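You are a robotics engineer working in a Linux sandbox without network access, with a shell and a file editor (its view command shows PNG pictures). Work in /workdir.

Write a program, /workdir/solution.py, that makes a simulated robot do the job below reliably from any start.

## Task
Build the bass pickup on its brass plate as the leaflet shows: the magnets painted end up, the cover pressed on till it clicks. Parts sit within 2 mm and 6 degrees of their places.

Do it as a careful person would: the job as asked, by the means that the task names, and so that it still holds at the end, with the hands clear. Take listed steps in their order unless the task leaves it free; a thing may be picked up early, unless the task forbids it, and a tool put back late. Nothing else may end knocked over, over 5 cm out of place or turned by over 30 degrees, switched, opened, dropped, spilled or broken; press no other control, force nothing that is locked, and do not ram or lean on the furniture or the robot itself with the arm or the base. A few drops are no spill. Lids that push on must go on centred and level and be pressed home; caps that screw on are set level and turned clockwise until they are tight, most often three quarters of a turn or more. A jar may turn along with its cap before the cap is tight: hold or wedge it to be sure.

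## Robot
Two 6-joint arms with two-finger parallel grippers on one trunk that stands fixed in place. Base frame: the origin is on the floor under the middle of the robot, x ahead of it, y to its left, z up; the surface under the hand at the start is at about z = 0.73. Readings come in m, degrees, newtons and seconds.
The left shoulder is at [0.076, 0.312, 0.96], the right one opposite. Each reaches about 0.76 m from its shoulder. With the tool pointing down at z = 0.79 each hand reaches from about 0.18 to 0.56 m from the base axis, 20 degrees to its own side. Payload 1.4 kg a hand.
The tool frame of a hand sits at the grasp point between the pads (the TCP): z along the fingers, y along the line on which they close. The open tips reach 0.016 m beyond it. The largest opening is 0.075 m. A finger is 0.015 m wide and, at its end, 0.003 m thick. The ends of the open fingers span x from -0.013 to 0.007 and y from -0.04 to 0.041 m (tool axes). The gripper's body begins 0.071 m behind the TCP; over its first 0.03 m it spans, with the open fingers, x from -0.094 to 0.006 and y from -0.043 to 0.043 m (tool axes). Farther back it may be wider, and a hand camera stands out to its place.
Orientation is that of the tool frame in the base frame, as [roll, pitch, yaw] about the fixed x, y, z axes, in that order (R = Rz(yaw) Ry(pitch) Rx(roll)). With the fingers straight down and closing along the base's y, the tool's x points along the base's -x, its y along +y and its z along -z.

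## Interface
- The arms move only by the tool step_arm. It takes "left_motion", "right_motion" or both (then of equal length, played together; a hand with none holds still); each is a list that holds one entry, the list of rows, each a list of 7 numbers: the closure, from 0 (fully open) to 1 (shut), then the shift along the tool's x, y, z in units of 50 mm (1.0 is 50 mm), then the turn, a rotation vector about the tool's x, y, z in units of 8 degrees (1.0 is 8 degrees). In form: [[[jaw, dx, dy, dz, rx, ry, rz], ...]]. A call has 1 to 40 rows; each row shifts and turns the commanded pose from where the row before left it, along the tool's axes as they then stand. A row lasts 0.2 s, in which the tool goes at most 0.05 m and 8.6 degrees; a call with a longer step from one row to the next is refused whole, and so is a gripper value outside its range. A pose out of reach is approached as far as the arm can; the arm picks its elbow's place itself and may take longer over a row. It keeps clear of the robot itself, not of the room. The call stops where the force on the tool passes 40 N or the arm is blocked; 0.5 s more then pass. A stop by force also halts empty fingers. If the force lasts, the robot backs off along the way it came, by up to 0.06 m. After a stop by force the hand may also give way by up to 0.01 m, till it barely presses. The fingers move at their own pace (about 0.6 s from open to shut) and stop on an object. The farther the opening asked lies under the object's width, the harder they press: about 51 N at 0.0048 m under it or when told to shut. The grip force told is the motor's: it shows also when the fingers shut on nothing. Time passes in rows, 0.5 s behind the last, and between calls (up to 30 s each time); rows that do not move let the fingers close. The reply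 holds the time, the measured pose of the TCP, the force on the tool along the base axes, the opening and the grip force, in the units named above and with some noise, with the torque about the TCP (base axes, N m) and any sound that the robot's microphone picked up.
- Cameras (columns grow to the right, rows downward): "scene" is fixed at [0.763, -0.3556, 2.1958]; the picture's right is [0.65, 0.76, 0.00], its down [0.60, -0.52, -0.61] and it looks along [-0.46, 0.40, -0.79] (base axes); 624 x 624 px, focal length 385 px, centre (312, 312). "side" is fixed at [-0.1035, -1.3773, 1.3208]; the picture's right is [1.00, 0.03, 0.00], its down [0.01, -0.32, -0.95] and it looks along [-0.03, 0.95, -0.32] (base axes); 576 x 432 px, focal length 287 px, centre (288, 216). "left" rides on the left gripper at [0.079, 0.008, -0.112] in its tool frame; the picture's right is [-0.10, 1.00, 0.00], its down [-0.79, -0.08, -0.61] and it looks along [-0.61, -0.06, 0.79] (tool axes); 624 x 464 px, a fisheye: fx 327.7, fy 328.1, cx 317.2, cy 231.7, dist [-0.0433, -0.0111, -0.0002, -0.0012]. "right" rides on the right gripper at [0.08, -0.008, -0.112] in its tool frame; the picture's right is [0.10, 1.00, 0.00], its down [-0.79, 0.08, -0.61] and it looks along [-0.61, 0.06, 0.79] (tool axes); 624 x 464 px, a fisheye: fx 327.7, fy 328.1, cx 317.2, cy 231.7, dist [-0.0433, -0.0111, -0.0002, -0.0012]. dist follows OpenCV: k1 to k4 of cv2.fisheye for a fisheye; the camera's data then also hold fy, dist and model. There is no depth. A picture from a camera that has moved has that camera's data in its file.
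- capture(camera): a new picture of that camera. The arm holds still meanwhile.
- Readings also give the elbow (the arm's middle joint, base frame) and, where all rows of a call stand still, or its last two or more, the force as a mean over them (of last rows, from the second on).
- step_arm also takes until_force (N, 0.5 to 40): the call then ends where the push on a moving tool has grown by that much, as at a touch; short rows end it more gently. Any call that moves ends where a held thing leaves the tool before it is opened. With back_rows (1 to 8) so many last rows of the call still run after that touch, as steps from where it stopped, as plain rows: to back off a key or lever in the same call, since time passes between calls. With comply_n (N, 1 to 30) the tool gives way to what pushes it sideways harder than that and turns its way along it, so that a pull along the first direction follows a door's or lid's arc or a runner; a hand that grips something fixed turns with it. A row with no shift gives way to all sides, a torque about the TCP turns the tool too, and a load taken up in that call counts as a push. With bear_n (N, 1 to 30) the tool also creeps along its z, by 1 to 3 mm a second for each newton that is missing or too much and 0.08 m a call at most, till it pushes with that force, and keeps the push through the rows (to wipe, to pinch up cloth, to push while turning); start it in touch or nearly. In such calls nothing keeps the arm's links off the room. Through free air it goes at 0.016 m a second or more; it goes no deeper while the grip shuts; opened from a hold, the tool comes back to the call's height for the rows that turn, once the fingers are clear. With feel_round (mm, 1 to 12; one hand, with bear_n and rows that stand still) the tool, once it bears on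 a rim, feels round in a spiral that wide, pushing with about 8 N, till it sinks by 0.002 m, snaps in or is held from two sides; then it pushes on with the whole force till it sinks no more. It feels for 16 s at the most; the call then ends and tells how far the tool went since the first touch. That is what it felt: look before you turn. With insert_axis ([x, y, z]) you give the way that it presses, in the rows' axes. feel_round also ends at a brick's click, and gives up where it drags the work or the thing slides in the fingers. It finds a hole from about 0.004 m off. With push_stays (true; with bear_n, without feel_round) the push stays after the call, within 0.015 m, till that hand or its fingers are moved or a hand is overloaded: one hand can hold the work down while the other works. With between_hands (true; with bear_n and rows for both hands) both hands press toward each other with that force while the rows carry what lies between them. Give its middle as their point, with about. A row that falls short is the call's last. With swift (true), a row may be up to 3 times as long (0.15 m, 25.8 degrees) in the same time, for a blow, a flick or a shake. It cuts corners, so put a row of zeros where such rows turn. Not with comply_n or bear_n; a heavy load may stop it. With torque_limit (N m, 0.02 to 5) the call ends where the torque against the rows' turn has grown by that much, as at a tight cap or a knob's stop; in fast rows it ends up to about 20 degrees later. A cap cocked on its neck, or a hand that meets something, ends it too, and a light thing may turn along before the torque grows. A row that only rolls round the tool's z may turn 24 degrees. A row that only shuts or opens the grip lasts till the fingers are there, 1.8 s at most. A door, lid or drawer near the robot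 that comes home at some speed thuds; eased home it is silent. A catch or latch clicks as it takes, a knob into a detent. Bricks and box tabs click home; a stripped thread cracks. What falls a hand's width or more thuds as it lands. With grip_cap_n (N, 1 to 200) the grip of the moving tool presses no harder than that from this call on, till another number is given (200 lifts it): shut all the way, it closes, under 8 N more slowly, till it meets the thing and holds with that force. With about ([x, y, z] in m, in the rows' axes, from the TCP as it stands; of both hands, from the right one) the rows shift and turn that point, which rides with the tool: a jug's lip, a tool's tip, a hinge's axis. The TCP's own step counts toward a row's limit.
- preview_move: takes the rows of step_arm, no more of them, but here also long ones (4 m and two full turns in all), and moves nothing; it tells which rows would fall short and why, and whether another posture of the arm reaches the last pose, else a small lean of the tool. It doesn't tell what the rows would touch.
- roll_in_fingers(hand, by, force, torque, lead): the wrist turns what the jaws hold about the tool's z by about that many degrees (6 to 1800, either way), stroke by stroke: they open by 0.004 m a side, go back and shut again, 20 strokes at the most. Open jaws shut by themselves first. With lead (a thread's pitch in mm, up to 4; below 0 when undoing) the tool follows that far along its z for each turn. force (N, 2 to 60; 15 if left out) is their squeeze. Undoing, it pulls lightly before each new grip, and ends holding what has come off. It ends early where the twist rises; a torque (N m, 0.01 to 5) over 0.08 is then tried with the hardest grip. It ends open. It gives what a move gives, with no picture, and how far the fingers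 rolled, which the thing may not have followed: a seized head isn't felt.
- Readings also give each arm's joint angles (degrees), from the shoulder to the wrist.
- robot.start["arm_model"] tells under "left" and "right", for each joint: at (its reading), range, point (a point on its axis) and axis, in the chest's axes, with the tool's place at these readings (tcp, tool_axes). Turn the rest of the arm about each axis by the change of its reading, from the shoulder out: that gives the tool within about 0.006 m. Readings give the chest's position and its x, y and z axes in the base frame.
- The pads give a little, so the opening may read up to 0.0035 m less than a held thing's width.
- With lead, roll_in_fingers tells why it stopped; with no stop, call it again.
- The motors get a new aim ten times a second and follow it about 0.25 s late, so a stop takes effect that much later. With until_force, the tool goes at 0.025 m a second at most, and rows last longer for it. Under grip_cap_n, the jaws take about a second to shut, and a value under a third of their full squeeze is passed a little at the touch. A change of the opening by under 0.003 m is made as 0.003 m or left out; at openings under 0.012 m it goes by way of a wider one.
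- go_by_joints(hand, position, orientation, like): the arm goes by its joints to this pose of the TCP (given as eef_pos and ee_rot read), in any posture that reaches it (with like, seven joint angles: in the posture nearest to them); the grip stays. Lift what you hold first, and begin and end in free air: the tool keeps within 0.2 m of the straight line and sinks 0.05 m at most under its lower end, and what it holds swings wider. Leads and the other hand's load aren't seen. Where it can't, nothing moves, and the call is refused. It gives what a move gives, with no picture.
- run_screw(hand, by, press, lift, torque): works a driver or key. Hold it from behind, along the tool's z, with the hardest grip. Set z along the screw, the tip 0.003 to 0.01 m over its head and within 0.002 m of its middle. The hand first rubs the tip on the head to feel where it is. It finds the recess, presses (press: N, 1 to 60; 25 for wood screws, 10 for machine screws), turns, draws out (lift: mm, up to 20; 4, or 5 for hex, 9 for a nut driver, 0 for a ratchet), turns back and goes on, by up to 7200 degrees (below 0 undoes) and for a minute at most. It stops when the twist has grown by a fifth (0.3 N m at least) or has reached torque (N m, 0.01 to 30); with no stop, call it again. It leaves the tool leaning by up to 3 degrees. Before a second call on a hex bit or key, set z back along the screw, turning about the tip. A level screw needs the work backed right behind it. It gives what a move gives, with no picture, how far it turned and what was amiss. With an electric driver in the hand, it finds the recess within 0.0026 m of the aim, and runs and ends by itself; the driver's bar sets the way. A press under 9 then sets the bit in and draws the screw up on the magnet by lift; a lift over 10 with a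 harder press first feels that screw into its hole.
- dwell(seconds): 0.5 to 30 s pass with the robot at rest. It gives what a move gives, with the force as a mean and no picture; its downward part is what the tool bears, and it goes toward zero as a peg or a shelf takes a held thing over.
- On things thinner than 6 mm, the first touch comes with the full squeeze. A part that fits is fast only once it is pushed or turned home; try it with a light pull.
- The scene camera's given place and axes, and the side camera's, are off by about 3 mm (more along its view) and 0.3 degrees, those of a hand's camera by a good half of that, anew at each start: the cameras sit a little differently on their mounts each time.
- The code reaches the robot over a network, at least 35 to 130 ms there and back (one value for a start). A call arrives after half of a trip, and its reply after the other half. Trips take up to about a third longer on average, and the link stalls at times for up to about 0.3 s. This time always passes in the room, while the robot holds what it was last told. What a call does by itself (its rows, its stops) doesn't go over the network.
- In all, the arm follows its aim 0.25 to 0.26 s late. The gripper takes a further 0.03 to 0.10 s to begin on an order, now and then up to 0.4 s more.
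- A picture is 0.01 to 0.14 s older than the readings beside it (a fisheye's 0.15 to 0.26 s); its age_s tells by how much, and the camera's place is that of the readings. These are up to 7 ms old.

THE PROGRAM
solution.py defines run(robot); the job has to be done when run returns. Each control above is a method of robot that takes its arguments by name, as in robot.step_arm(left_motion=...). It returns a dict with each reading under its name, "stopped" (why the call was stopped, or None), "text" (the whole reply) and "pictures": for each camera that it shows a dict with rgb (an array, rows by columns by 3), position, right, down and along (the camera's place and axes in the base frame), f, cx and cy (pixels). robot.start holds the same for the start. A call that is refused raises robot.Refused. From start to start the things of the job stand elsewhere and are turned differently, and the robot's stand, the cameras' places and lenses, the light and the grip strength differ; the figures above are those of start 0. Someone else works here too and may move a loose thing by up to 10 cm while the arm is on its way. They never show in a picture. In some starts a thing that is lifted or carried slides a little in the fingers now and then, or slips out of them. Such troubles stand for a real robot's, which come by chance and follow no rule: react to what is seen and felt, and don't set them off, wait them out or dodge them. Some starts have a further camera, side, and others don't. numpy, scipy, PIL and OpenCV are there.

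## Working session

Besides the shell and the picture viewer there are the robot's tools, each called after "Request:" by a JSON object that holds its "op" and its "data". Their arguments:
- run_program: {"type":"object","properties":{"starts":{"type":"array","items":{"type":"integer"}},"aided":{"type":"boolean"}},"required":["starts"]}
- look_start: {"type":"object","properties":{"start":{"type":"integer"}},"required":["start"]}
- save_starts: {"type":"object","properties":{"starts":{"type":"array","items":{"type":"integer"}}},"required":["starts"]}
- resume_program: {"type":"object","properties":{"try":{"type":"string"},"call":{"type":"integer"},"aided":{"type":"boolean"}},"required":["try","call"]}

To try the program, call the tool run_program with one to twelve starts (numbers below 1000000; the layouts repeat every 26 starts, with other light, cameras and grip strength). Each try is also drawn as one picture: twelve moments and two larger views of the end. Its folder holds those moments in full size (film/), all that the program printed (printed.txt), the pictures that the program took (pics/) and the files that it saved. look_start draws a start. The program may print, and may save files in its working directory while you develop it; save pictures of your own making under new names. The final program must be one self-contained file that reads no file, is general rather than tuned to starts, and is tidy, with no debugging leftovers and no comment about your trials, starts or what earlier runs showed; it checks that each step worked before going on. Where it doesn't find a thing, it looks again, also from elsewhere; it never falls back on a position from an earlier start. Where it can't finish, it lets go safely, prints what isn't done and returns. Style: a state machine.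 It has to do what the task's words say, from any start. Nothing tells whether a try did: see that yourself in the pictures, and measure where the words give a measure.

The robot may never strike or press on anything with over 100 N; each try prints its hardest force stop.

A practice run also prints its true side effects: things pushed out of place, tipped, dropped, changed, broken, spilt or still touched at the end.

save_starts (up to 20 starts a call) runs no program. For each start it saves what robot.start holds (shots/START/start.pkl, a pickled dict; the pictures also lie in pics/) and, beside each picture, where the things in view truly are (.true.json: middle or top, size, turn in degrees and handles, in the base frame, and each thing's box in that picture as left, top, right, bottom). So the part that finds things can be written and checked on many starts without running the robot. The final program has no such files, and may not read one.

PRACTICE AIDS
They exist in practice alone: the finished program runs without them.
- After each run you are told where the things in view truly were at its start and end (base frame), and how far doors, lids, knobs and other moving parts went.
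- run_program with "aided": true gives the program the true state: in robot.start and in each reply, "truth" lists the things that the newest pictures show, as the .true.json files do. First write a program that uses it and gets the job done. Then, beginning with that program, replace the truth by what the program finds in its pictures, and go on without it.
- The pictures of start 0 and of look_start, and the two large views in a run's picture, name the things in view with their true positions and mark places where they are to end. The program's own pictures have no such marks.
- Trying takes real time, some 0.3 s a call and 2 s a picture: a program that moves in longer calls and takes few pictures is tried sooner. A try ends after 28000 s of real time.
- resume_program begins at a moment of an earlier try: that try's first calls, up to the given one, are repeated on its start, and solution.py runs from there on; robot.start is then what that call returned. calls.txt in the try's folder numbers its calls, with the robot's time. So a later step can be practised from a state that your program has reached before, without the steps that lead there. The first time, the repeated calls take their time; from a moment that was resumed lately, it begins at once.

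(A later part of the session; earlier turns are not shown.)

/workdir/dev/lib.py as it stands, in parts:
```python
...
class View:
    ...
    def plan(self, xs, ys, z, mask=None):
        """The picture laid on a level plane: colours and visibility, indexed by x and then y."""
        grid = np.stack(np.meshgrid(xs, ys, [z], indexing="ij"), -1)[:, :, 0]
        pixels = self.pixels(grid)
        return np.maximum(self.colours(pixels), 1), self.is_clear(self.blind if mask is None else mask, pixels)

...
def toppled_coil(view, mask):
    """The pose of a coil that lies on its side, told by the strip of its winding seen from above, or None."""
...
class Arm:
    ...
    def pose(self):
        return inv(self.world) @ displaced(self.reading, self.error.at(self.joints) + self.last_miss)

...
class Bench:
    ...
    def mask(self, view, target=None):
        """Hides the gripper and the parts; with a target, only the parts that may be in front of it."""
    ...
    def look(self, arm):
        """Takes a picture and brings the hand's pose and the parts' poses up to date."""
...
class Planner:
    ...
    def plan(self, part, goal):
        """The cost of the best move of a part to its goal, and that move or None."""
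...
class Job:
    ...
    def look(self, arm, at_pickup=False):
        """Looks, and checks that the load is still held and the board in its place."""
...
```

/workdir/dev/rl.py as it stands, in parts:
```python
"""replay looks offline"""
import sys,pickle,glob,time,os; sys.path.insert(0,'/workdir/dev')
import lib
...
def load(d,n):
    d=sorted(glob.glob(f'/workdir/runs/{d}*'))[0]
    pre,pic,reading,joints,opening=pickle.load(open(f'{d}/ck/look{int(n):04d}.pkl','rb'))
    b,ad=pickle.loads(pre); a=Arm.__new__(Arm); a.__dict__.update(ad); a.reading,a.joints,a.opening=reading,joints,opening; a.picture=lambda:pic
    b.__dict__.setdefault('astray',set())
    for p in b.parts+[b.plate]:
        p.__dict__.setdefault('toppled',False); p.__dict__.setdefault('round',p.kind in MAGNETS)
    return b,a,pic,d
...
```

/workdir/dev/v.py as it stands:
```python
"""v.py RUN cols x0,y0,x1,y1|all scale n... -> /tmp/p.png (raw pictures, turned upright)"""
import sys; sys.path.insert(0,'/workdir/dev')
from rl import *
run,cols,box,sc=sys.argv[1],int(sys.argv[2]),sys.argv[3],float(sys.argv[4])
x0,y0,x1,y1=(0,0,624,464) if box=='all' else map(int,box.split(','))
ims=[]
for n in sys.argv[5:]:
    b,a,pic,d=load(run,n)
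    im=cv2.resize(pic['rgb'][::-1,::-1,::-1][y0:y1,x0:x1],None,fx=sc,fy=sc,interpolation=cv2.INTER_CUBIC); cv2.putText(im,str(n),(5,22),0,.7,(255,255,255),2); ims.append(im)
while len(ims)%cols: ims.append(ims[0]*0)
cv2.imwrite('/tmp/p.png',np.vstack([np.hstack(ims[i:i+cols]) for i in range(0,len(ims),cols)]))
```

Request:
{"op": "run_program", "data": {"starts": [59,52,72,73,74,75,76,77], "aided": true}}

```text
start 59: the program ran to its end; ended at 1316 s after 675 calls; force stops 0; side effects: none; picture: runs/027_start59/film.png
truly, at the start (base frame, m): wound coil middle [0.656, -0.101, 0.742], turned -109.0 degrees; wound coil middle [0.56, -0.035, 0.746], turned -95.0 degrees; black pickup cover middle [0.498, -0.035, 0.747], turned -87.0 degrees; pickup kit board middle [0.55, 0.1, 0.738], turned -90.0 degrees; brass pickup plate middle [0.55, 0.1, 0.743], turned -90.0 degrees
truly, at the end (base frame, m): wound coil middle [0.536, 0.101, 0.749], turned 90.0 degrees; wound coil middle [0.558, 0.101, 0.749], turned -90.0 degrees; black pickup cover middle [0.546, 0.092, 0.757], turned -90.0 degrees; pickup kit board middle [0.547, 0.101, 0.738], turned -90.0 degrees; brass pickup plate middle [0.547, 0.101, 0.743], turned -90.0 degrees
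Not done: 1 of 1 cover parts not in place (not found: cover).

start 52: the program ran to its end; ended at 905 s after 598 calls; force stops 0; side effects: none; picture: runs/027_start52/film.png
truly, at the start (base frame, m): wound coil middle [0.458, 0.086, 0.746], turned -101.0 degrees; wound coil middle [0.461, -0.276, 0.744], turned -76.0 degrees; red pole magnet middle [0.526, 0.065, 0.749], turned -90.0 degrees; red pole magnet middle [0.526, 0.097, 0.749], turned -90.0 degrees; black pickup cover middle [0.542, -0.277, 0.744], turned 177.0 degrees; brass pickup plate middle [0.55, -0.05, 0.743], turned -90.0 degrees; pickup kit board middle [0.55, -0.05, 0.738], turned -90.0 degrees
truly, at the end (base frame, m): wound coil middle [0.558, -0.051, 0.749], turned -90.0 degrees; wound coil middle [0.536, -0.051, 0.749], turned 90.0 degrees; blue pole magnet middle [0.536, -0.023, 0.751], turned -95.0 degrees; red pole magnet middle [0.536, -0.041, 0.752], turned -111.0 degrees; red pole magnet middle [0.558, -0.06, 0.752], turned -91.0 degrees; blue pole magnet middle [0.558, -0.023, 0.751], turned -97.0 degrees; blue pole magnet middle [0.536, -0.08, 0.751], turned -87.0 degrees; red pole magnet middle [0.536, -0.061, 0.752], turned -86.0 degrees; red pole magnet middle [0.558, -0.042, 0.752], turned -83.0 degrees; blue pole magnet middle [0.558, -0.08, 0.751], turned 31.0 degrees; black pickup cover middle [0.547, -0.051, 0.75], turned -90.0 degrees; yellow band t-shirt middle [0.655, 0.414, 0.765], its own corners (two of the hem, then the upper outer ends) [[0.65, 0.333, 0.732], [0.632, 0.409, 0.731], [0.753, 0.43, 0.731], [0.582, 0.353, 0.733]], the middle of its top edge [0.708, 0.506, 0.732], 17% lying open; brass pickup plate middle [0.547,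 -0.051, 0.743], turned -90.0 degrees; pickup kit board middle [0.547, -0.051, 0.738], turned -90.0 degrees
The pickup is built, and its cover has clicked.

start 72: the program ran to its end; ended at 406 s after 203 calls; force stops 0; side effects: none; picture: runs/027_start72/film.png
truly, at the start (base frame, m): wound coil middle [0.456, 0.086, 0.746], turned 53.0 degrees; wound coil middle [0.536, -0.272, 0.742], turned -4.0 degrees; red pole magnet middle [0.574, 0.129, 0.749], turned -90.0 degrees; red pole magnet middle [0.526, 0.065, 0.749], turned -90.0 degrees; blue pole magnet middle [0.526, 0.129, 0.748], turned -90.0 degrees; blue pole magnet middle [0.526, 0.033, 0.748], turned -90.0 degrees; black pickup cover middle [0.498, -0.185, 0.747], turned -87.0 degrees; yellow band t-shirt middle [0.655, 0.414, 0.765], its own corners (two of the hem, then the upper outer ends) [[0.65, 0.333, 0.732], [0.632, 0.409, 0.731], [0.753, 0.43, 0.731], [0.582, 0.353, 0.733]], the middle of its top edge [0.708, 0.506, 0.732], 17% lying open; pickup kit board middle [0.55, -0.05, 0.738], turned -90.0 degrees; brass pickup plate middle [0.55, -0.05, 0.743], turned -90.0 degrees
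truly, at the end (base frame, m): wound coil middle [0.456, 0.086, 0.746], turned 53.0 degrees; wound coil middle [0.543, -0.271, 0.741], turned -2.0 degrees; blue pole magnet middle [0.574, 0.097, 0.748], turned -90.0 degrees; red pole magnet middle [0.574, 0.129, 0.749], turned -90.0 degrees; red pole magnet middle [0.526, 0.065, 0.749], turned -90.0 degrees; blue pole magnet middle [0.526, 0.129, 0.748], turned -90.0 degrees; blue pole magnet middle [0.574, 0.065, 0.748], turned -90.0 degrees; red pole magnet middle [0.574, 0.033, 0.749], turned -90.0 degrees; red pole magnet middle [0.526, 0.097, 0.749], turned -90.0 degrees; blue pole magnet middle [0.526, 0.033, 0.748], turned -90.0 degrees; black pickup cover middle [0.498, -0.185, 0.747], turned -87.0 degrees; yellow band t-shirt middle [0.655, 0.414, 0.765], its own corners (two of the hem, then the upper outer ends) [[0.65, 0.333, 0.732], [0.632, 0.409, 0.731], [0.753, 0.43, 0.731], [0.582, 0.353, 0.733]], the middle of its top edge [0.708, 0.506, 0.732], 17% lying open; brass pickup plate middle [0.55, -0.05, 0.743], turned -90.0 degrees; pickup kit board middle [0.55, -0.05, 0.738], turned -90.0 degrees
Not done: 2 of 2 coil parts not in place; 4 of 4 red parts not in place; 4 of 4 blue parts not in place; 1 of 1 cover parts not in place (not found: coil).

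start 73: the program ran to its end; ended at 642 s after 445 calls; force stops 0; side effects: none; picture: runs/027_start73/film.png
truly, at the start (base frame, m): wound coil middle [0.578, -0.104, 0.746], turned 87.0 degrees; wound coil middle [0.51, -0.235, 0.746], turned -95.0 degrees; blue pole magnet middle [0.524, 0.047, 0.748], turned -90.0 degrees; red pole magnet middle [0.524, 0.079, 0.749], turned -90.0 degrees; red pole magnet middle [0.476, 0.015, 0.749], turned -90.0 degrees; blue pole magnet middle [0.476, 0.079, 0.748], turned -90.0 degrees; blue pole magnet middle [0.524, 0.015, 0.748], turned -90.0 degrees; red pole magnet middle [0.524, -0.017, 0.749], turned -90.0 degrees; red pole magnet middle [0.476, 0.047, 0.749], turned -90.0 degrees; blue pole magnet middle [0.476, -0.017, 0.748], turned -90.0 degrees; black pickup cover middle [0.419, -0.303, 0.746], turned 68.0 degrees; brass pickup plate middle [0.5, -0.1, 0.743], turned -90.0 degrees; pickup kit board middle [0.5, -0.1, 0.738], turned -90.0 degrees; pickup leaflet middle [0.783, -0.142, 0.863], turned -93.0 degrees
truly, at the end (base frame, m): wound coil middle [0.511, -0.101, 0.749], turned 90.0 degrees; wound coil middle [0.489, -0.101, 0.749], turned 90.0 degrees; blue pole magnet middle [0.488, -0.073, 0.751], turned -91.0 degrees; red pole magnet middle [0.488, -0.091, 0.752], turned -87.0 degrees; red pole magnet middle [0.511, -0.11, 0.752], turned -91.0 degrees; blue pole magnet middle [0.511, -0.072, 0.751], turned -107.0 degrees; blue pole magnet middle [0.488, -0.129, 0.751], turned -91.0 degrees; red pole magnet middle [0.488, -0.11, 0.752], turned -93.0 degrees; red pole magnet middle [0.511, -0.091, 0.752], turned -88.0 degrees; blue pole magnet middle [0.51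, -0.129, 0.751], turned 51.0 degrees; black pickup cover middle [0.499, -0.101, 0.75], turned 90.0 degrees; yellow band t-shirt middle [0.605, 0.364, 0.765], its own corners (two of the hem, then the upper outer ends) [[0.6, 0.283, 0.732], [0.582, 0.359, 0.731], [0.703, 0.38, 0.731], [0.532, 0.303, 0.733]], the middle of its top edge [0.658, 0.456, 0.732], 17% lying open; brass pickup plate middle [0.499, -0.101, 0.743], turned -90.0 degrees; pickup kit board middle [0.5, -0.1, 0.738], turned -90.0 degrees; orange cloth middle [0.669, -0.514, 0.749], its own corners [[0.575, -0.548, 0.731], [0.646, -0.593, 0.731], [0.696, -0.479, 0.753], [0.619, -0.487, 0.731]], 22% lying open
The pickup is built, and its cover has clicked.

start 74: the program ran to its end; ended at 720 s after 472 calls; force stops 0; side effects: none; picture: runs/027_start74/film.png
truly, at the start (base frame, m): wound coil middle [0.638, -0.033, 0.746], turned 45.0 degrees; wound coil middle [0.517, -0.114, 0.746], turned 86.0 degrees; red pole magnet middle [0.526, 0.115, 0.749], turned -90.0 degrees; blue pole magnet middle [0.526, 0.179, 0.748], turned -90.0 degrees; red pole magnet middle [0.526, 0.147, 0.749], turned -90.0 degrees; black pickup cover middle [0.498, -0.223, 0.745], turned -77.0 degrees; brass pickup plate middle [0.55, 0.0, 0.743], turned -90.0 degrees; pickup kit board middle [0.55, 0.0, 0.738], turned -90.0 degrees
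truly, at the end (base frame, m): wound coil middle [0.559, 0.003, 0.749], turned 90.0 degrees; wound coil middle [0.536, 0.003, 0.749], turned 90.0 degrees; blue pole magnet middle [0.536, 0.031, 0.751], turned -111.0 degrees; red pole magnet middle [0.537, 0.012, 0.752], turned -111.0 degrees; red pole magnet middle [0.559, -0.007, 0.752], turned -85.0 degrees; blue pole magnet middle [0.559, 0.031, 0.751], turned -100.0 degrees; blue pole magnet middle [0.536, -0.026, 0.751], turned -86.0 degrees; red pole magnet middle [0.537, -0.007, 0.752], turned -93.0 degrees; red pole magnet middle [0.559, 0.012, 0.752], turned -91.0 degrees; blue pole magnet middle [0.559, -0.026, 0.751], turned -91.0 degrees; black pickup cover middle [0.548, 0.003, 0.75], turned 89.0 degrees; yellow band t-shirt middle [0.655, 0.464, 0.765], its own corners (two of the hem, then the upper outer ends) [[0.65, 0.383, 0.732], [0.632, 0.459, 0.731], [0.753, 0.48, 0.731], [0.582, 0.403, 0.733]], the middle of its top edge [0.708, 0.556, 0.732], 17% lying open; pickup kit board middle [0.548, 0.002, 0.738], turned -90.0 degrees
The pickup is built, and its cover has clicked.

start 75: the program ran to its end; ended at 817 s after 498 calls; force stops 0; side effects: none; picture: runs/027_start75/film.png
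truly, at the start (base frame, m): wound coil middle [0.591, -0.173, 0.741], turned 11.0 degrees; wound coil middle [0.46, -0.174, 0.737], turned 178.0 degrees; blue pole magnet middle [0.524, 0.197, 0.748], turned -90.0 degrees; red pole magnet middle [0.524, 0.229, 0.749], turned -90.0 degrees; red pole magnet middle [0.476, 0.165, 0.749], turned -90.0 degrees; blue pole magnet middle [0.476, 0.229, 0.748], turned -90.0 degrees; red pole magnet middle [0.524, 0.133, 0.749], turned -90.0 degrees; red pole magnet middle [0.476, 0.197, 0.749], turned -90.0 degrees; blue pole magnet middle [0.476, 0.133, 0.748], turned -90.0 degrees; black pickup cover middle [0.464, -0.079, 0.747], turned 0.0 degrees; brass pickup plate middle [0.5, 0.05, 0.743], turned -90.0 degrees; pickup kit board middle [0.5, 0.05, 0.738], turned -90.0 degrees
truly, at the end (base frame, m): wound coil middle [0.512, 0.051, 0.749], turned 90.0 degrees; wound coil middle [0.491, 0.051, 0.749], turned -90.0 degrees; blue pole magnet middle [0.491, 0.08, 0.751], turned 108.0 degrees; red pole magnet middle [0.49, 0.061, 0.752], turned -109.0 degrees; red pole magnet middle [0.513, 0.042, 0.752], turned -88.0 degrees; blue pole magnet middle [0.49, 0.023, 0.751], turned -109.0 degrees; red pole magnet middle [0.49, 0.042, 0.752], turned -102.0 degrees; red pole magnet middle [0.513, 0.061, 0.752], turned 117.0 degrees; blue pole magnet middle [0.513, 0.023, 0.751], turned -89.0 degrees; black pickup cover middle [0.501, 0.051, 0.75], turned 90.0 degrees; yellow band t-shirt middle [0.605, 0.514, 0.765], its own corners (two of the hem, then the upper outer ends) [[0.6, 0.433, 0.732], [0.582, 0.509, 0.731], [0.703, 0.53, 0.731], [0.532, 0.453, 0.733]], the middle of its top edge [0.658, 0.606, 0.732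], 17% lying open; pickup kit board middle [0.501, 0.051, 0.738], turned -90.0 degrees; brass pickup plate middle [0.501, 0.051, 0.743], turned -90.0 degrees; orange cloth middle [0.669, -0.364, 0.749], its own corners [[0.575, -0.398, 0.731], [0.646, -0.443, 0.731], [0.696, -0.329, 0.753], [0.62, -0.337, 0.731]], 22% lying open; order board middle [0.495, -0.41, 0.539], turned -90.0 degrees
The pickup is built, and its cover has clicked.

start 76: the program ran to its end; ended at 694 s after 437 calls; force stops 0; side effects: none; picture: runs/027_start76/film.png
truly, at the start (base frame, m): wound coil middle [0.588, 0.099, 0.746], turned -156.0 degrees; wound coil middle [0.519, -0.096, 0.746], turned -140.0 degrees; blue pole magnet middle [0.524, 0.197, 0.748], turned -90.0 degrees; red pole magnet middle [0.524, 0.229, 0.749], turned -90.0 degrees; red pole magnet middle [0.476, 0.165, 0.749], turned -90.0 degrees; blue pole magnet middle [0.476, 0.229, 0.748], turned -90.0 degrees; blue pole magnet middle [0.524, 0.165, 0.748], turned -90.0 degrees; red pole magnet middle [0.524, 0.133, 0.749], turned -90.0 degrees; red pole magnet middle [0.476, 0.197, 0.749], turned -90.0 degrees; blue pole magnet middle [0.476, 0.133, 0.748], turned -90.0 degrees; black pickup cover middle [0.419, -0.114, 0.747], turned 3.0 degrees; pickup kit board middle [0.5, 0.05, 0.738], turned -90.0 degrees; brass pickup plate middle [0.5, 0.05, 0.743], turned -90.0 degrees; yellow band t-shirt middle [0.605, 0.514, 0.765], its own corners (two of the hem, then the upper outer ends) [[0.601, 0.433, 0.732], [0.582, 0.509, 0.731], [0.703, 0.53, 0.731], [0.532, 0.453, 0.733]], the middle of its top edge [0.658, 0.606, 0.732], 17% lying open
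truly, at the end (base frame, m): wound coil middle [0.511, 0.051, 0.749], turned 91.0 degrees; wound coil middle [0.489, 0.051, 0.749], turned -89.0 degrees; blue pole magnet middle [0.489, 0.079, 0.751], turned 117.0 degrees; red pole magnet middle [0.489, 0.06, 0.752], turned -108.0 degrees; red pole magnet middle [0.511, 0.041, 0.752], turned 51.0 degrees; blue pole magnet middle [0.511, 0.08, 0.751], turned -109.0 degrees; blue pole magnet middle [0.489, 0.022, 0.751], turned 111.0 degrees; red pole magnet middle [0.489, 0.041, 0.752], turned -108.0 degrees; red pole magnet middle [0.511, 0.061, 0.752], turned 111.0 degrees; blue pole magnet middle [0.512, 0.023, 0.751], turned -89.0 degrees; black pickup cover middle [0.5, 0.051, 0.75], turned 91.0 degrees; pickup kit board middle [0.5, 0.051, 0.738], turned -90.0 degrees; orange pick tin middle [0.45, -0.41, 0.552], turned -95.0 degrees; yellow band t-shirt middle [0.605, 0.514, 0.765], its own corners (two of the hem, then the upper outer ends) [[0.601, 0.433, 0.732], [0.582, 0.509, 0.731], [0.703, 0.53, 0.731], [0.532, 0.453, 0.733]], the middle of its top edge [0.658, 0.606, 0.732], 17% lying open; brass pickup plate middle [0.5, 0.051, 0.743], turned -90.0 degrees; orange cloth middle [0.669, -0.364, 0.749], its own corners [[0.575, -0.398, 0.731], [0.646, -0.443, 0.731], [0.696, -0.329, 0.753], [0.62, -0.337, 0.731]], 22% lying open
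The pickup is built, and its cover has clicked.

start 77: the program ran to its end; ended at 715 s after 497 calls; force stops 0; side effects: none; picture: runs/027_start77/film.png
truly, at the start (base frame, m): wound coil middle [0.594, -0.033, 0.746], turned -52.0 degrees; wound coil middle [0.51, -0.135, 0.746], turned -95.0 degrees; blue pole magnet middle [0.524, 0.147, 0.748], turned -90.0 degrees; red pole magnet middle [0.524, 0.179, 0.749], turned -90.0 degrees; red pole magnet middle [0.476, 0.115, 0.749], turned -90.0 degrees; blue pole magnet middle [0.476, 0.179, 0.748], turned -90.0 degrees; blue pole magnet middle [0.524, 0.115, 0.748], turned -90.0 degrees; red pole magnet middle [0.524, 0.083, 0.749], turned -90.0 degrees; red pole magnet middle [0.476, 0.147, 0.749], turned -90.0 degrees; blue pole magnet middle [0.476, 0.083, 0.748], turned -90.0 degrees; black pickup cover middle [0.414, -0.175, 0.747], turned -58.0 degrees; pickup kit board middle [0.5, 0.0, 0.738], turned -90.0 degrees; brass pickup plate middle [0.5, 0.0, 0.743], turned -90.0 degrees; yellow band t-shirt middle [0.605, 0.464, 0.765], its own corners (two of the hem, then the upper outer ends) [[0.6, 0.383, 0.732], [0.582, 0.459, 0.731], [0.703, 0.48, 0.731], [0.532, 0.403, 0.733]], the middle of its top edge [0.658, 0.556, 0.732], 17% lying open
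truly, at the end (base frame, m): wound coil middle [0.511, 0.004, 0.749], turned -90.0 degrees; wound coil middle [0.489, 0.004, 0.749], turned -90.0 degrees; blue pole magnet middle [0.489, 0.032, 0.751], turned 111.0 degrees; red pole magnet middle [0.489, 0.013, 0.752], turned -86.0 degrees; red pole magnet middle [0.511, -0.006, 0.752], turned -86.0 degrees; blue pole magnet middle [0.512, 0.032, 0.751], turned 112.0 degrees; blue pole magnet middle [0.489, -0.025, 0.751], turned -90.0 degrees; red pole magnet middle [0.489, -0.006, 0.752], turned -84.0 degrees; red pole magnet middle [0.511, 0.013, 0.752], turned -86.0 degrees; blue pole magnet middle [0.511, -0.025, 0.751], turned -90.0 degrees; black pickup cover middle [0.5, 0.004, 0.75], turned -90.0 degrees; yellow band t-shirt middle [0.605, 0.464, 0.765], its own corners (two of the hem, then the upper outer ends) [[0.6, 0.383, 0.732], [0.582, 0.459, 0.731], [0.703, 0.48, 0.731], [0.532, 0.403, 0.733]], the middle of its top edge [0.658, 0.556, 0.732], 17% lying open; orange cloth middle [0.669, -0.414, 0.749], its own corners [[0.575, -0.448, 0.731], [0.646, -0.493, 0.731], [0.696, -0.379, 0.753], [0.62, -0.387, 0.731]], 22% lying open; pickup kit board middle [0.5, 0.003, 0.738], turned -90.0 degrees; brass pickup plate middle [0.5, 0.004, 0.743], turned -90.0 degrees; order board middle [0.495, -0.46, 0.539], turned -90.0 degrees
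The pickup is built, and its cover has clicked.
```

```bash
cd /workdir; grep -E "STATE|STRAY|DROPPED|TRUTH|Error|TEXT|LOST|GONE|parts" runs/027_start72/log.txt | cut -c1-220 | head -90
```

```text
STATE 0 t0 get_ready 
STATE 6 t7 find_kit 
STATE 13 t19 choose 
  parts plate(0.0 0.0 2.6 y-0.0 t0.0) cover(-51.5 -135.3 15.1 y2.9 t0.7) coil(-94.2 136.2 14.0 y-36.6 t0.2) leaflet 211.9 magnets 8
STATE 13 t19 survey 
STATE 18 t29 choose 
  parts plate(0.0 0.0 2.6 y-0.0 t0.0) cover(-52.3 -134.7 15.1 y3.1 t0.6) coil(-94.2 136.2 14.0 y-36.6 t0.2) coil(-14.7 -225.7 9.9 y-93.8 t32.3) leaflet 211.9 magnets 8
STATE 18 t29 approach right coil(-14.7 -225.7 9.9 y-93.8 t32.3) pitch 42 open 30 spin 0 way None 
STATE 25 t51 surround 
 look 40 r ok corr [-2.47 -9.66  1.57  0.06  0.41  0.53] op 30.4 board:107/139,..83..,102/138 coil:21/143,..22..,22/141  ['GONE coil(-10.5 -222.6 8.5 y-90.2 t37.9)']
STATE 40 t73 recover !! 1 the coil part isn't between the fingers
STATE 41 t75 choose 
  parts plate(0.0 0.0 2.6 y-0.0 t0.0) cover(-53.6 -135.8 16.3 y2.6 t0.4) coil(-94.2 136.2 14.0 y-36.6 t0.2) leaflet 211.9 magnets 8
STATE 41 t75 survey 
 look 53 r LOST corr [ 0.1 -0.   0.   0.   0.   0. ] op 74.9 board:33/45,..318..,33/45  
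STATE 94 t180 recover !! 4 not found: coil
STATE 94 t180 choose 
  parts plate(-0.0 -0.0 2.6 y0.1 t0.0) cover(-51.9 -135.2 15.8 y3.0 t0.4) coil(-94.2 136.2 14.4 y-36.5 t0.9) leaflet 211.9 magnets 8
STATE 94 t180 survey 
 look 107 r LOST corr [-0.1  0.   0.   0.   0.   0. ] op 74.9 board:33/45,..318..,37/47  
STATE 148 t290 recover !! 7 not found: coil
STATE 148 t290 choose 
  parts plate(-0.1 -0.0 2.6 y0.1 t0.0) cover(-51.9 -135.2 15.7 y3.0 t0.6) coil(-94.2 136.1 14.2 y-36.9 t0.9) leaflet 211.9 magnets 8
STATE 148 t290 survey 
 look 161 r LOST corr [0. 0. 0. 0. 0. 0.] op 74.9 board:35/46,..318..,35/46  
STATE 202 t398 finish !! 10 not found: coil
  parts plate(-0.0 -0.0 2.6 y0.0 t0.0) cover(-51.9 -135.2 15.9 y3.0 t0.5) coil(-94.3 136.2 14.5 y-36.7 t0.9) leaflet 211.9 magnets 8
STATE 203 t406 report 
```

```bash
cd /workdir && sed -n 1,32p runs/027_start72/log.txt | cut -c1-220; ls runs/027_start72/ck | grep look | head -16 | tr '\n' ' '; python3 dev/v.py 027_start72 3 all 0.9 18 22 25 28 31 34 37 40 45
```

```text
STATE 0 t0 get_ready 
STATE 6 t7 find_kit 
STATE 13 t19 choose 
  parts plate(0.0 0.0 2.6 y-0.0 t0.0) cover(-51.5 -135.3 15.1 y2.9 t0.7) coil(-94.2 136.2 14.0 y-36.6 t0.2) leaflet 211.9 magnets 8
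STATE 13 t19 survey 
 look 18 r ok corr [ 5.14  1.48  0.48  0.03 -0.59  0.  ] op 74.9 board:58/176,..83..,147/161 cover:160/194  
STATE 18 t29 choose 
  parts plate(0.0 0.0 2.6 y-0.0 t0.0) cover(-52.3 -134.7 15.1 y3.1 t0.6) coil(-94.2 136.2 14.0 y-36.6 t0.2) coil(-14.7 -225.7 9.9 y-93.8 t32.3) leaflet 211.9 magnets 8
STATE 18 t29 approach right coil(-14.7 -225.7 9.9 y-93.8 t32.3) pitch 42 open 30 spin 0 way None 
 look 22 r ok corr [ 3.2   7.33 -0.46  1.57  1.04 -0.06] op 30.4 board:103/180,..318..,137/166 cover:132/136 coil:83/152,..22..,105/152  
 look 25 r ok corr [ 1.7  -2.19 -0.7   0.23  0.32  0.45] op 30.4 board:136/165,134/161 cover:196/204 coil:135/144  
  MISS [ 1.4  -0.54  0.46  0.21  0.48  0.26] lead [-0.79 -0.57 -2.57]
STATE 25 t51 surround 
 look 28 r ok corr [ 0.52 -0.29  0.17 -0.02  0.09  0.16] op 30.4 board:112/140,113/142 coil:111/150,..22..,19/108  
  MISS [-0.47 -0.11 -1.08  0.02  0.25  0.22] lead [ 0.17 -0.71 -1.4 ]
 look 31 r ok corr [ 1.39  0.22 -0.49  0.13 -0.02  0.16] op 30.4 board:151/178,154/177 coil:136/143  
  MISS [ 1.13 -0.97 -1.17  0.17  0.08 -0.04] lead [-0.52  0.59 -1.96]
 look 34 r ok corr [-0.52  0.08  0.   -0.02  0.03  0.06] op 30.4 board:121/149,116/150 coil:140/150  
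  MISS [-0.47 -0.07 -0.22 -0.09 -0.16 -0.1 ] lead [-0.66  0.06 -2.08]
 look 37 r ok corr [ 0.18 -0.08  0.25  0.03 -0.04 -0.17] op 30.4 board:134/159,135/159 coil:134/144  
  MISS [ 0.9  -0.34 -0.5  -0.1   0.03 -0.31] lead [-1.34 -0.05 -1.61]
 look 40 r ok corr [-2.47 -9.66  1.57  0.06  0.41  0.53] op 30.4 board:107/139,..83..,102/138 coil:21/143,..22..,22/141  ['GONE coil(-10.5 -222.6 8.5 y-90.2 t37.9)']
  MISS [-3.85 -9.85  0.47  0.16  0.13  0.85] lead [ 0.33  0.04 -1.28]
STATE 40 t73 recover !! 1 the coil part isn't between the fingers
STATE 41 t75 choose 
  parts plate(0.0 0.0 2.6 y-0.0 t0.0) cover(-53.6 -135.8 16.3 y2.6 t0.4) coil(-94.2 136.2 14.0 y-36.6 t0.2) leaflet 211.9 magnets 8
STATE 41 t75 survey 
 look 45 r ok corr [ 1.18 11.36 -3.38  0.16 -0.03 -0.44] op 74.9 board:31/61,..5..,65/65 cover:109/126  
 look 49 r ok corr [-0.76 -0.81  0.28  0.01 -0.14 -0.06] op 74.9 board:166/172,166/172 cover:170/201,..34..,111/190  
 look 53 r LOST corr [ 0.1 -0.   0.   0.   0.   0. ] op 74.9 board:33/45,..318..,33/45  
 look 57 r ok corr [-0.33 -1.59  0.53  0.06 -0.26  0.01] op 74.9 board:104/104,103/104 cover:196/204  
 look 61 r ok corr [-1.95 -0.54 -2.62 -0.03 -0.23 -0.2 ] op 74.9 board:190/190,189/189  
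look0018.pkl look0022.pkl look0025.pkl look0028.pkl look0031.pkl look0034.pkl look0037.pkl look0040.pkl look0045.pkl look0049.pkl look0053.pkl look0057.pkl look0061.pkl look0065.pkl look0069.pkl look0073.pkl 
```

View /tmp/p.png

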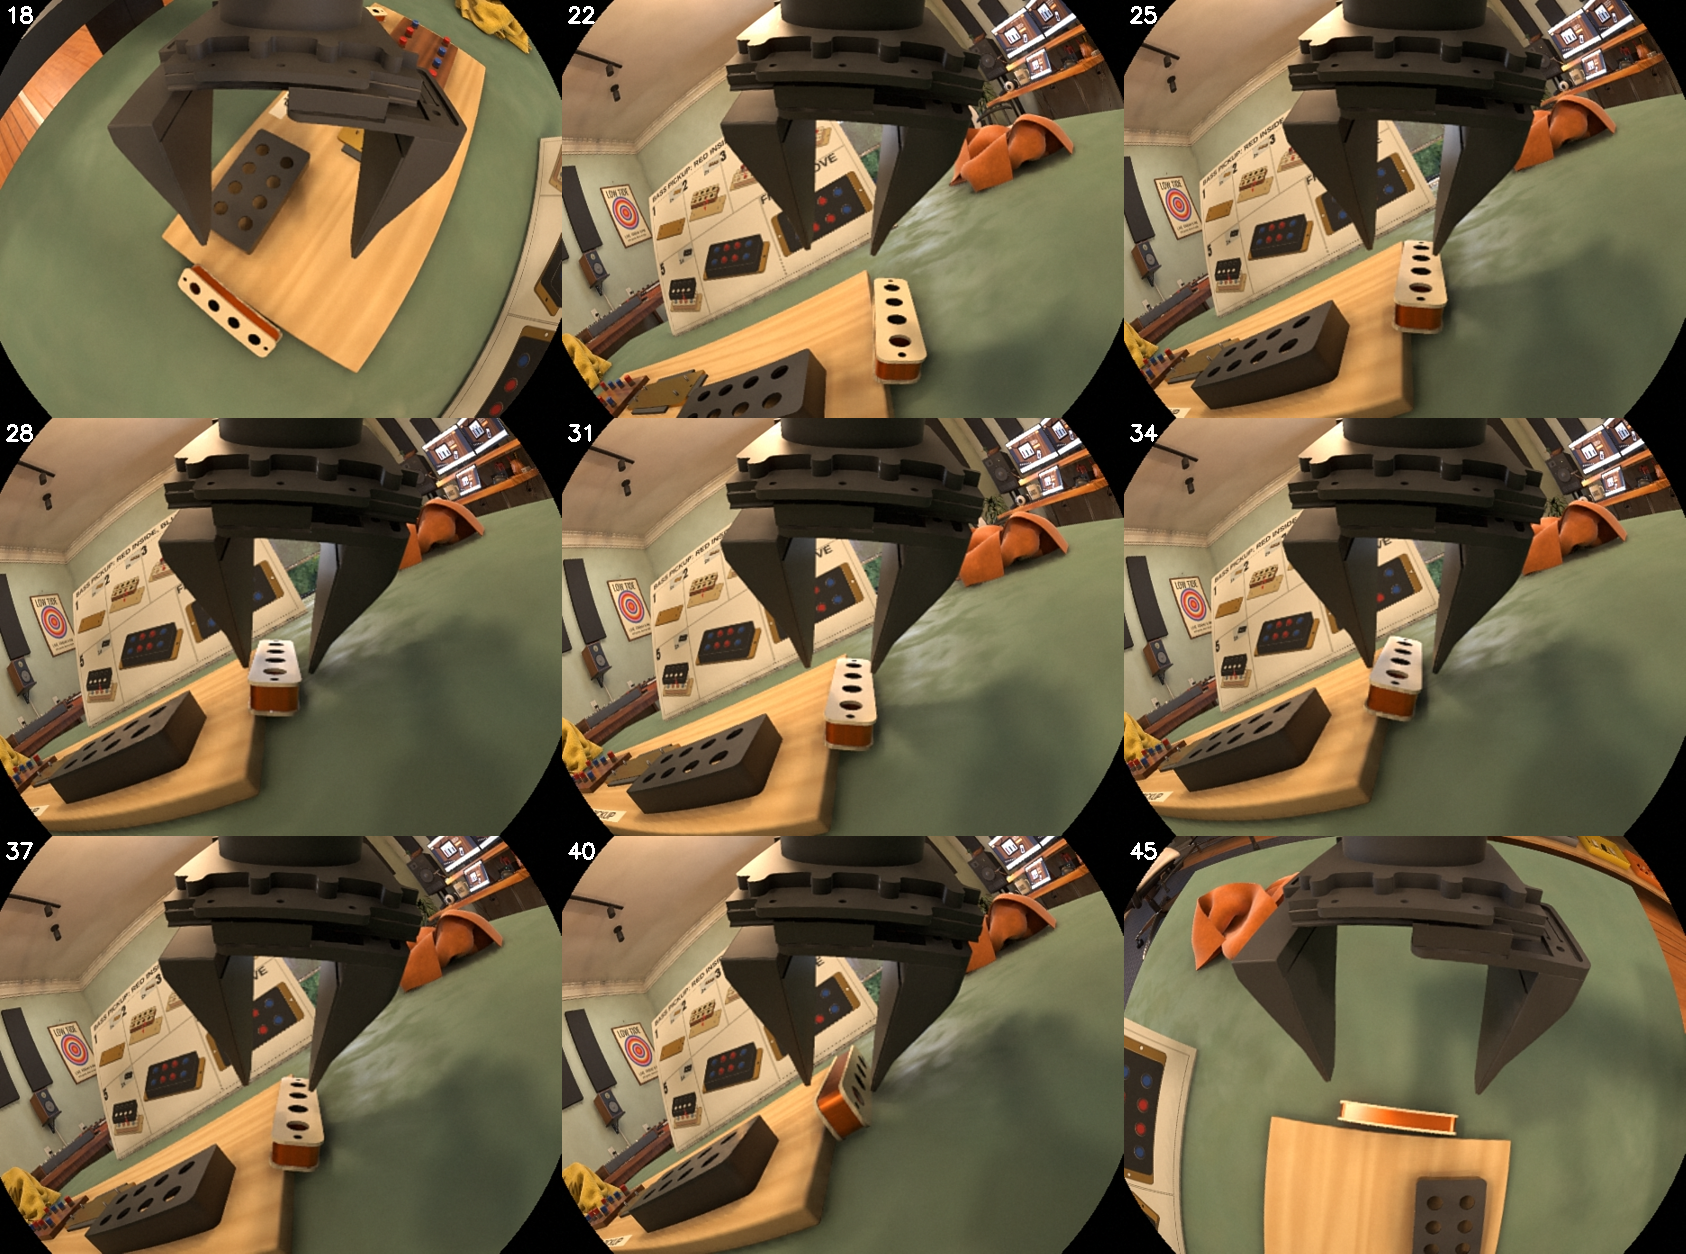

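```bash
cd /workdir && cat > dev/t25.py <<'EOF'
"""plan crops round a point for given looks: RUN x y z n..."""
import sys; sys.path.insert(0,'/workdir/dev')
from rl import *
run,x,y,z=sys.argv[1],*map(float,sys.argv[2:5]); ims=[]
for n in sys.argv[5:]:
    b,a,pic,d=load(run,n); v=b.look(a)
    xs,ys=np.arange(x-70,x+70,.5),np.arange(y-70,y+70,.5)
    c,seen=v.plan(xs,ys,z,v.blind)
    if seen[110:170,110:170].mean()<.5: continue
    red,green,blue=np.moveaxis(c,-1,0); cop=(seen&(red>50)&(red>1.8*green)&(blue<.45*green))
    im=np.clip(c[...,::-1]*seen[...,None],0,255).astype(np.uint8); cv2.putText(im,str(n),(5,22),0,.7,(255,255,255),2)
    p=toppled_coil(v,b.mask(v))
    print(n,v.located,'eye',np.round(v.pose[:3,3]-(x,y,z)),None if p is None else np.round(p[:3,3]))
    ims.append(np.vstack([im,np.dstack([cop.astype(np.uint8)*255]*3)]))
while len(ims)%6: ims.append(ims[0]*0)
cv2.imwrite('/tmp/p.png',np.vstack([np.hstack(ims[i:i+6]) for i in range(0,len(ims),6)]))
EOF
python3 dev/t25.py 027_start72 -7 -221 12 $(ls runs/027_start72/ck | grep look | sed 's/look0*//; s/.pkl//' | awk '$1>40 && $1<95')
```

```text
45 True eye [-11.  11. 206.] None
49 True eye [ 15.  26. 203.] None
53 False eye [  4. -59. 206.] [  -7. -224.   21.]
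65 True eye [-168.   28.  202.] None
86 True eye [-65. 372. 201.] None
90 True eye [-155.  422.  202.] None
```

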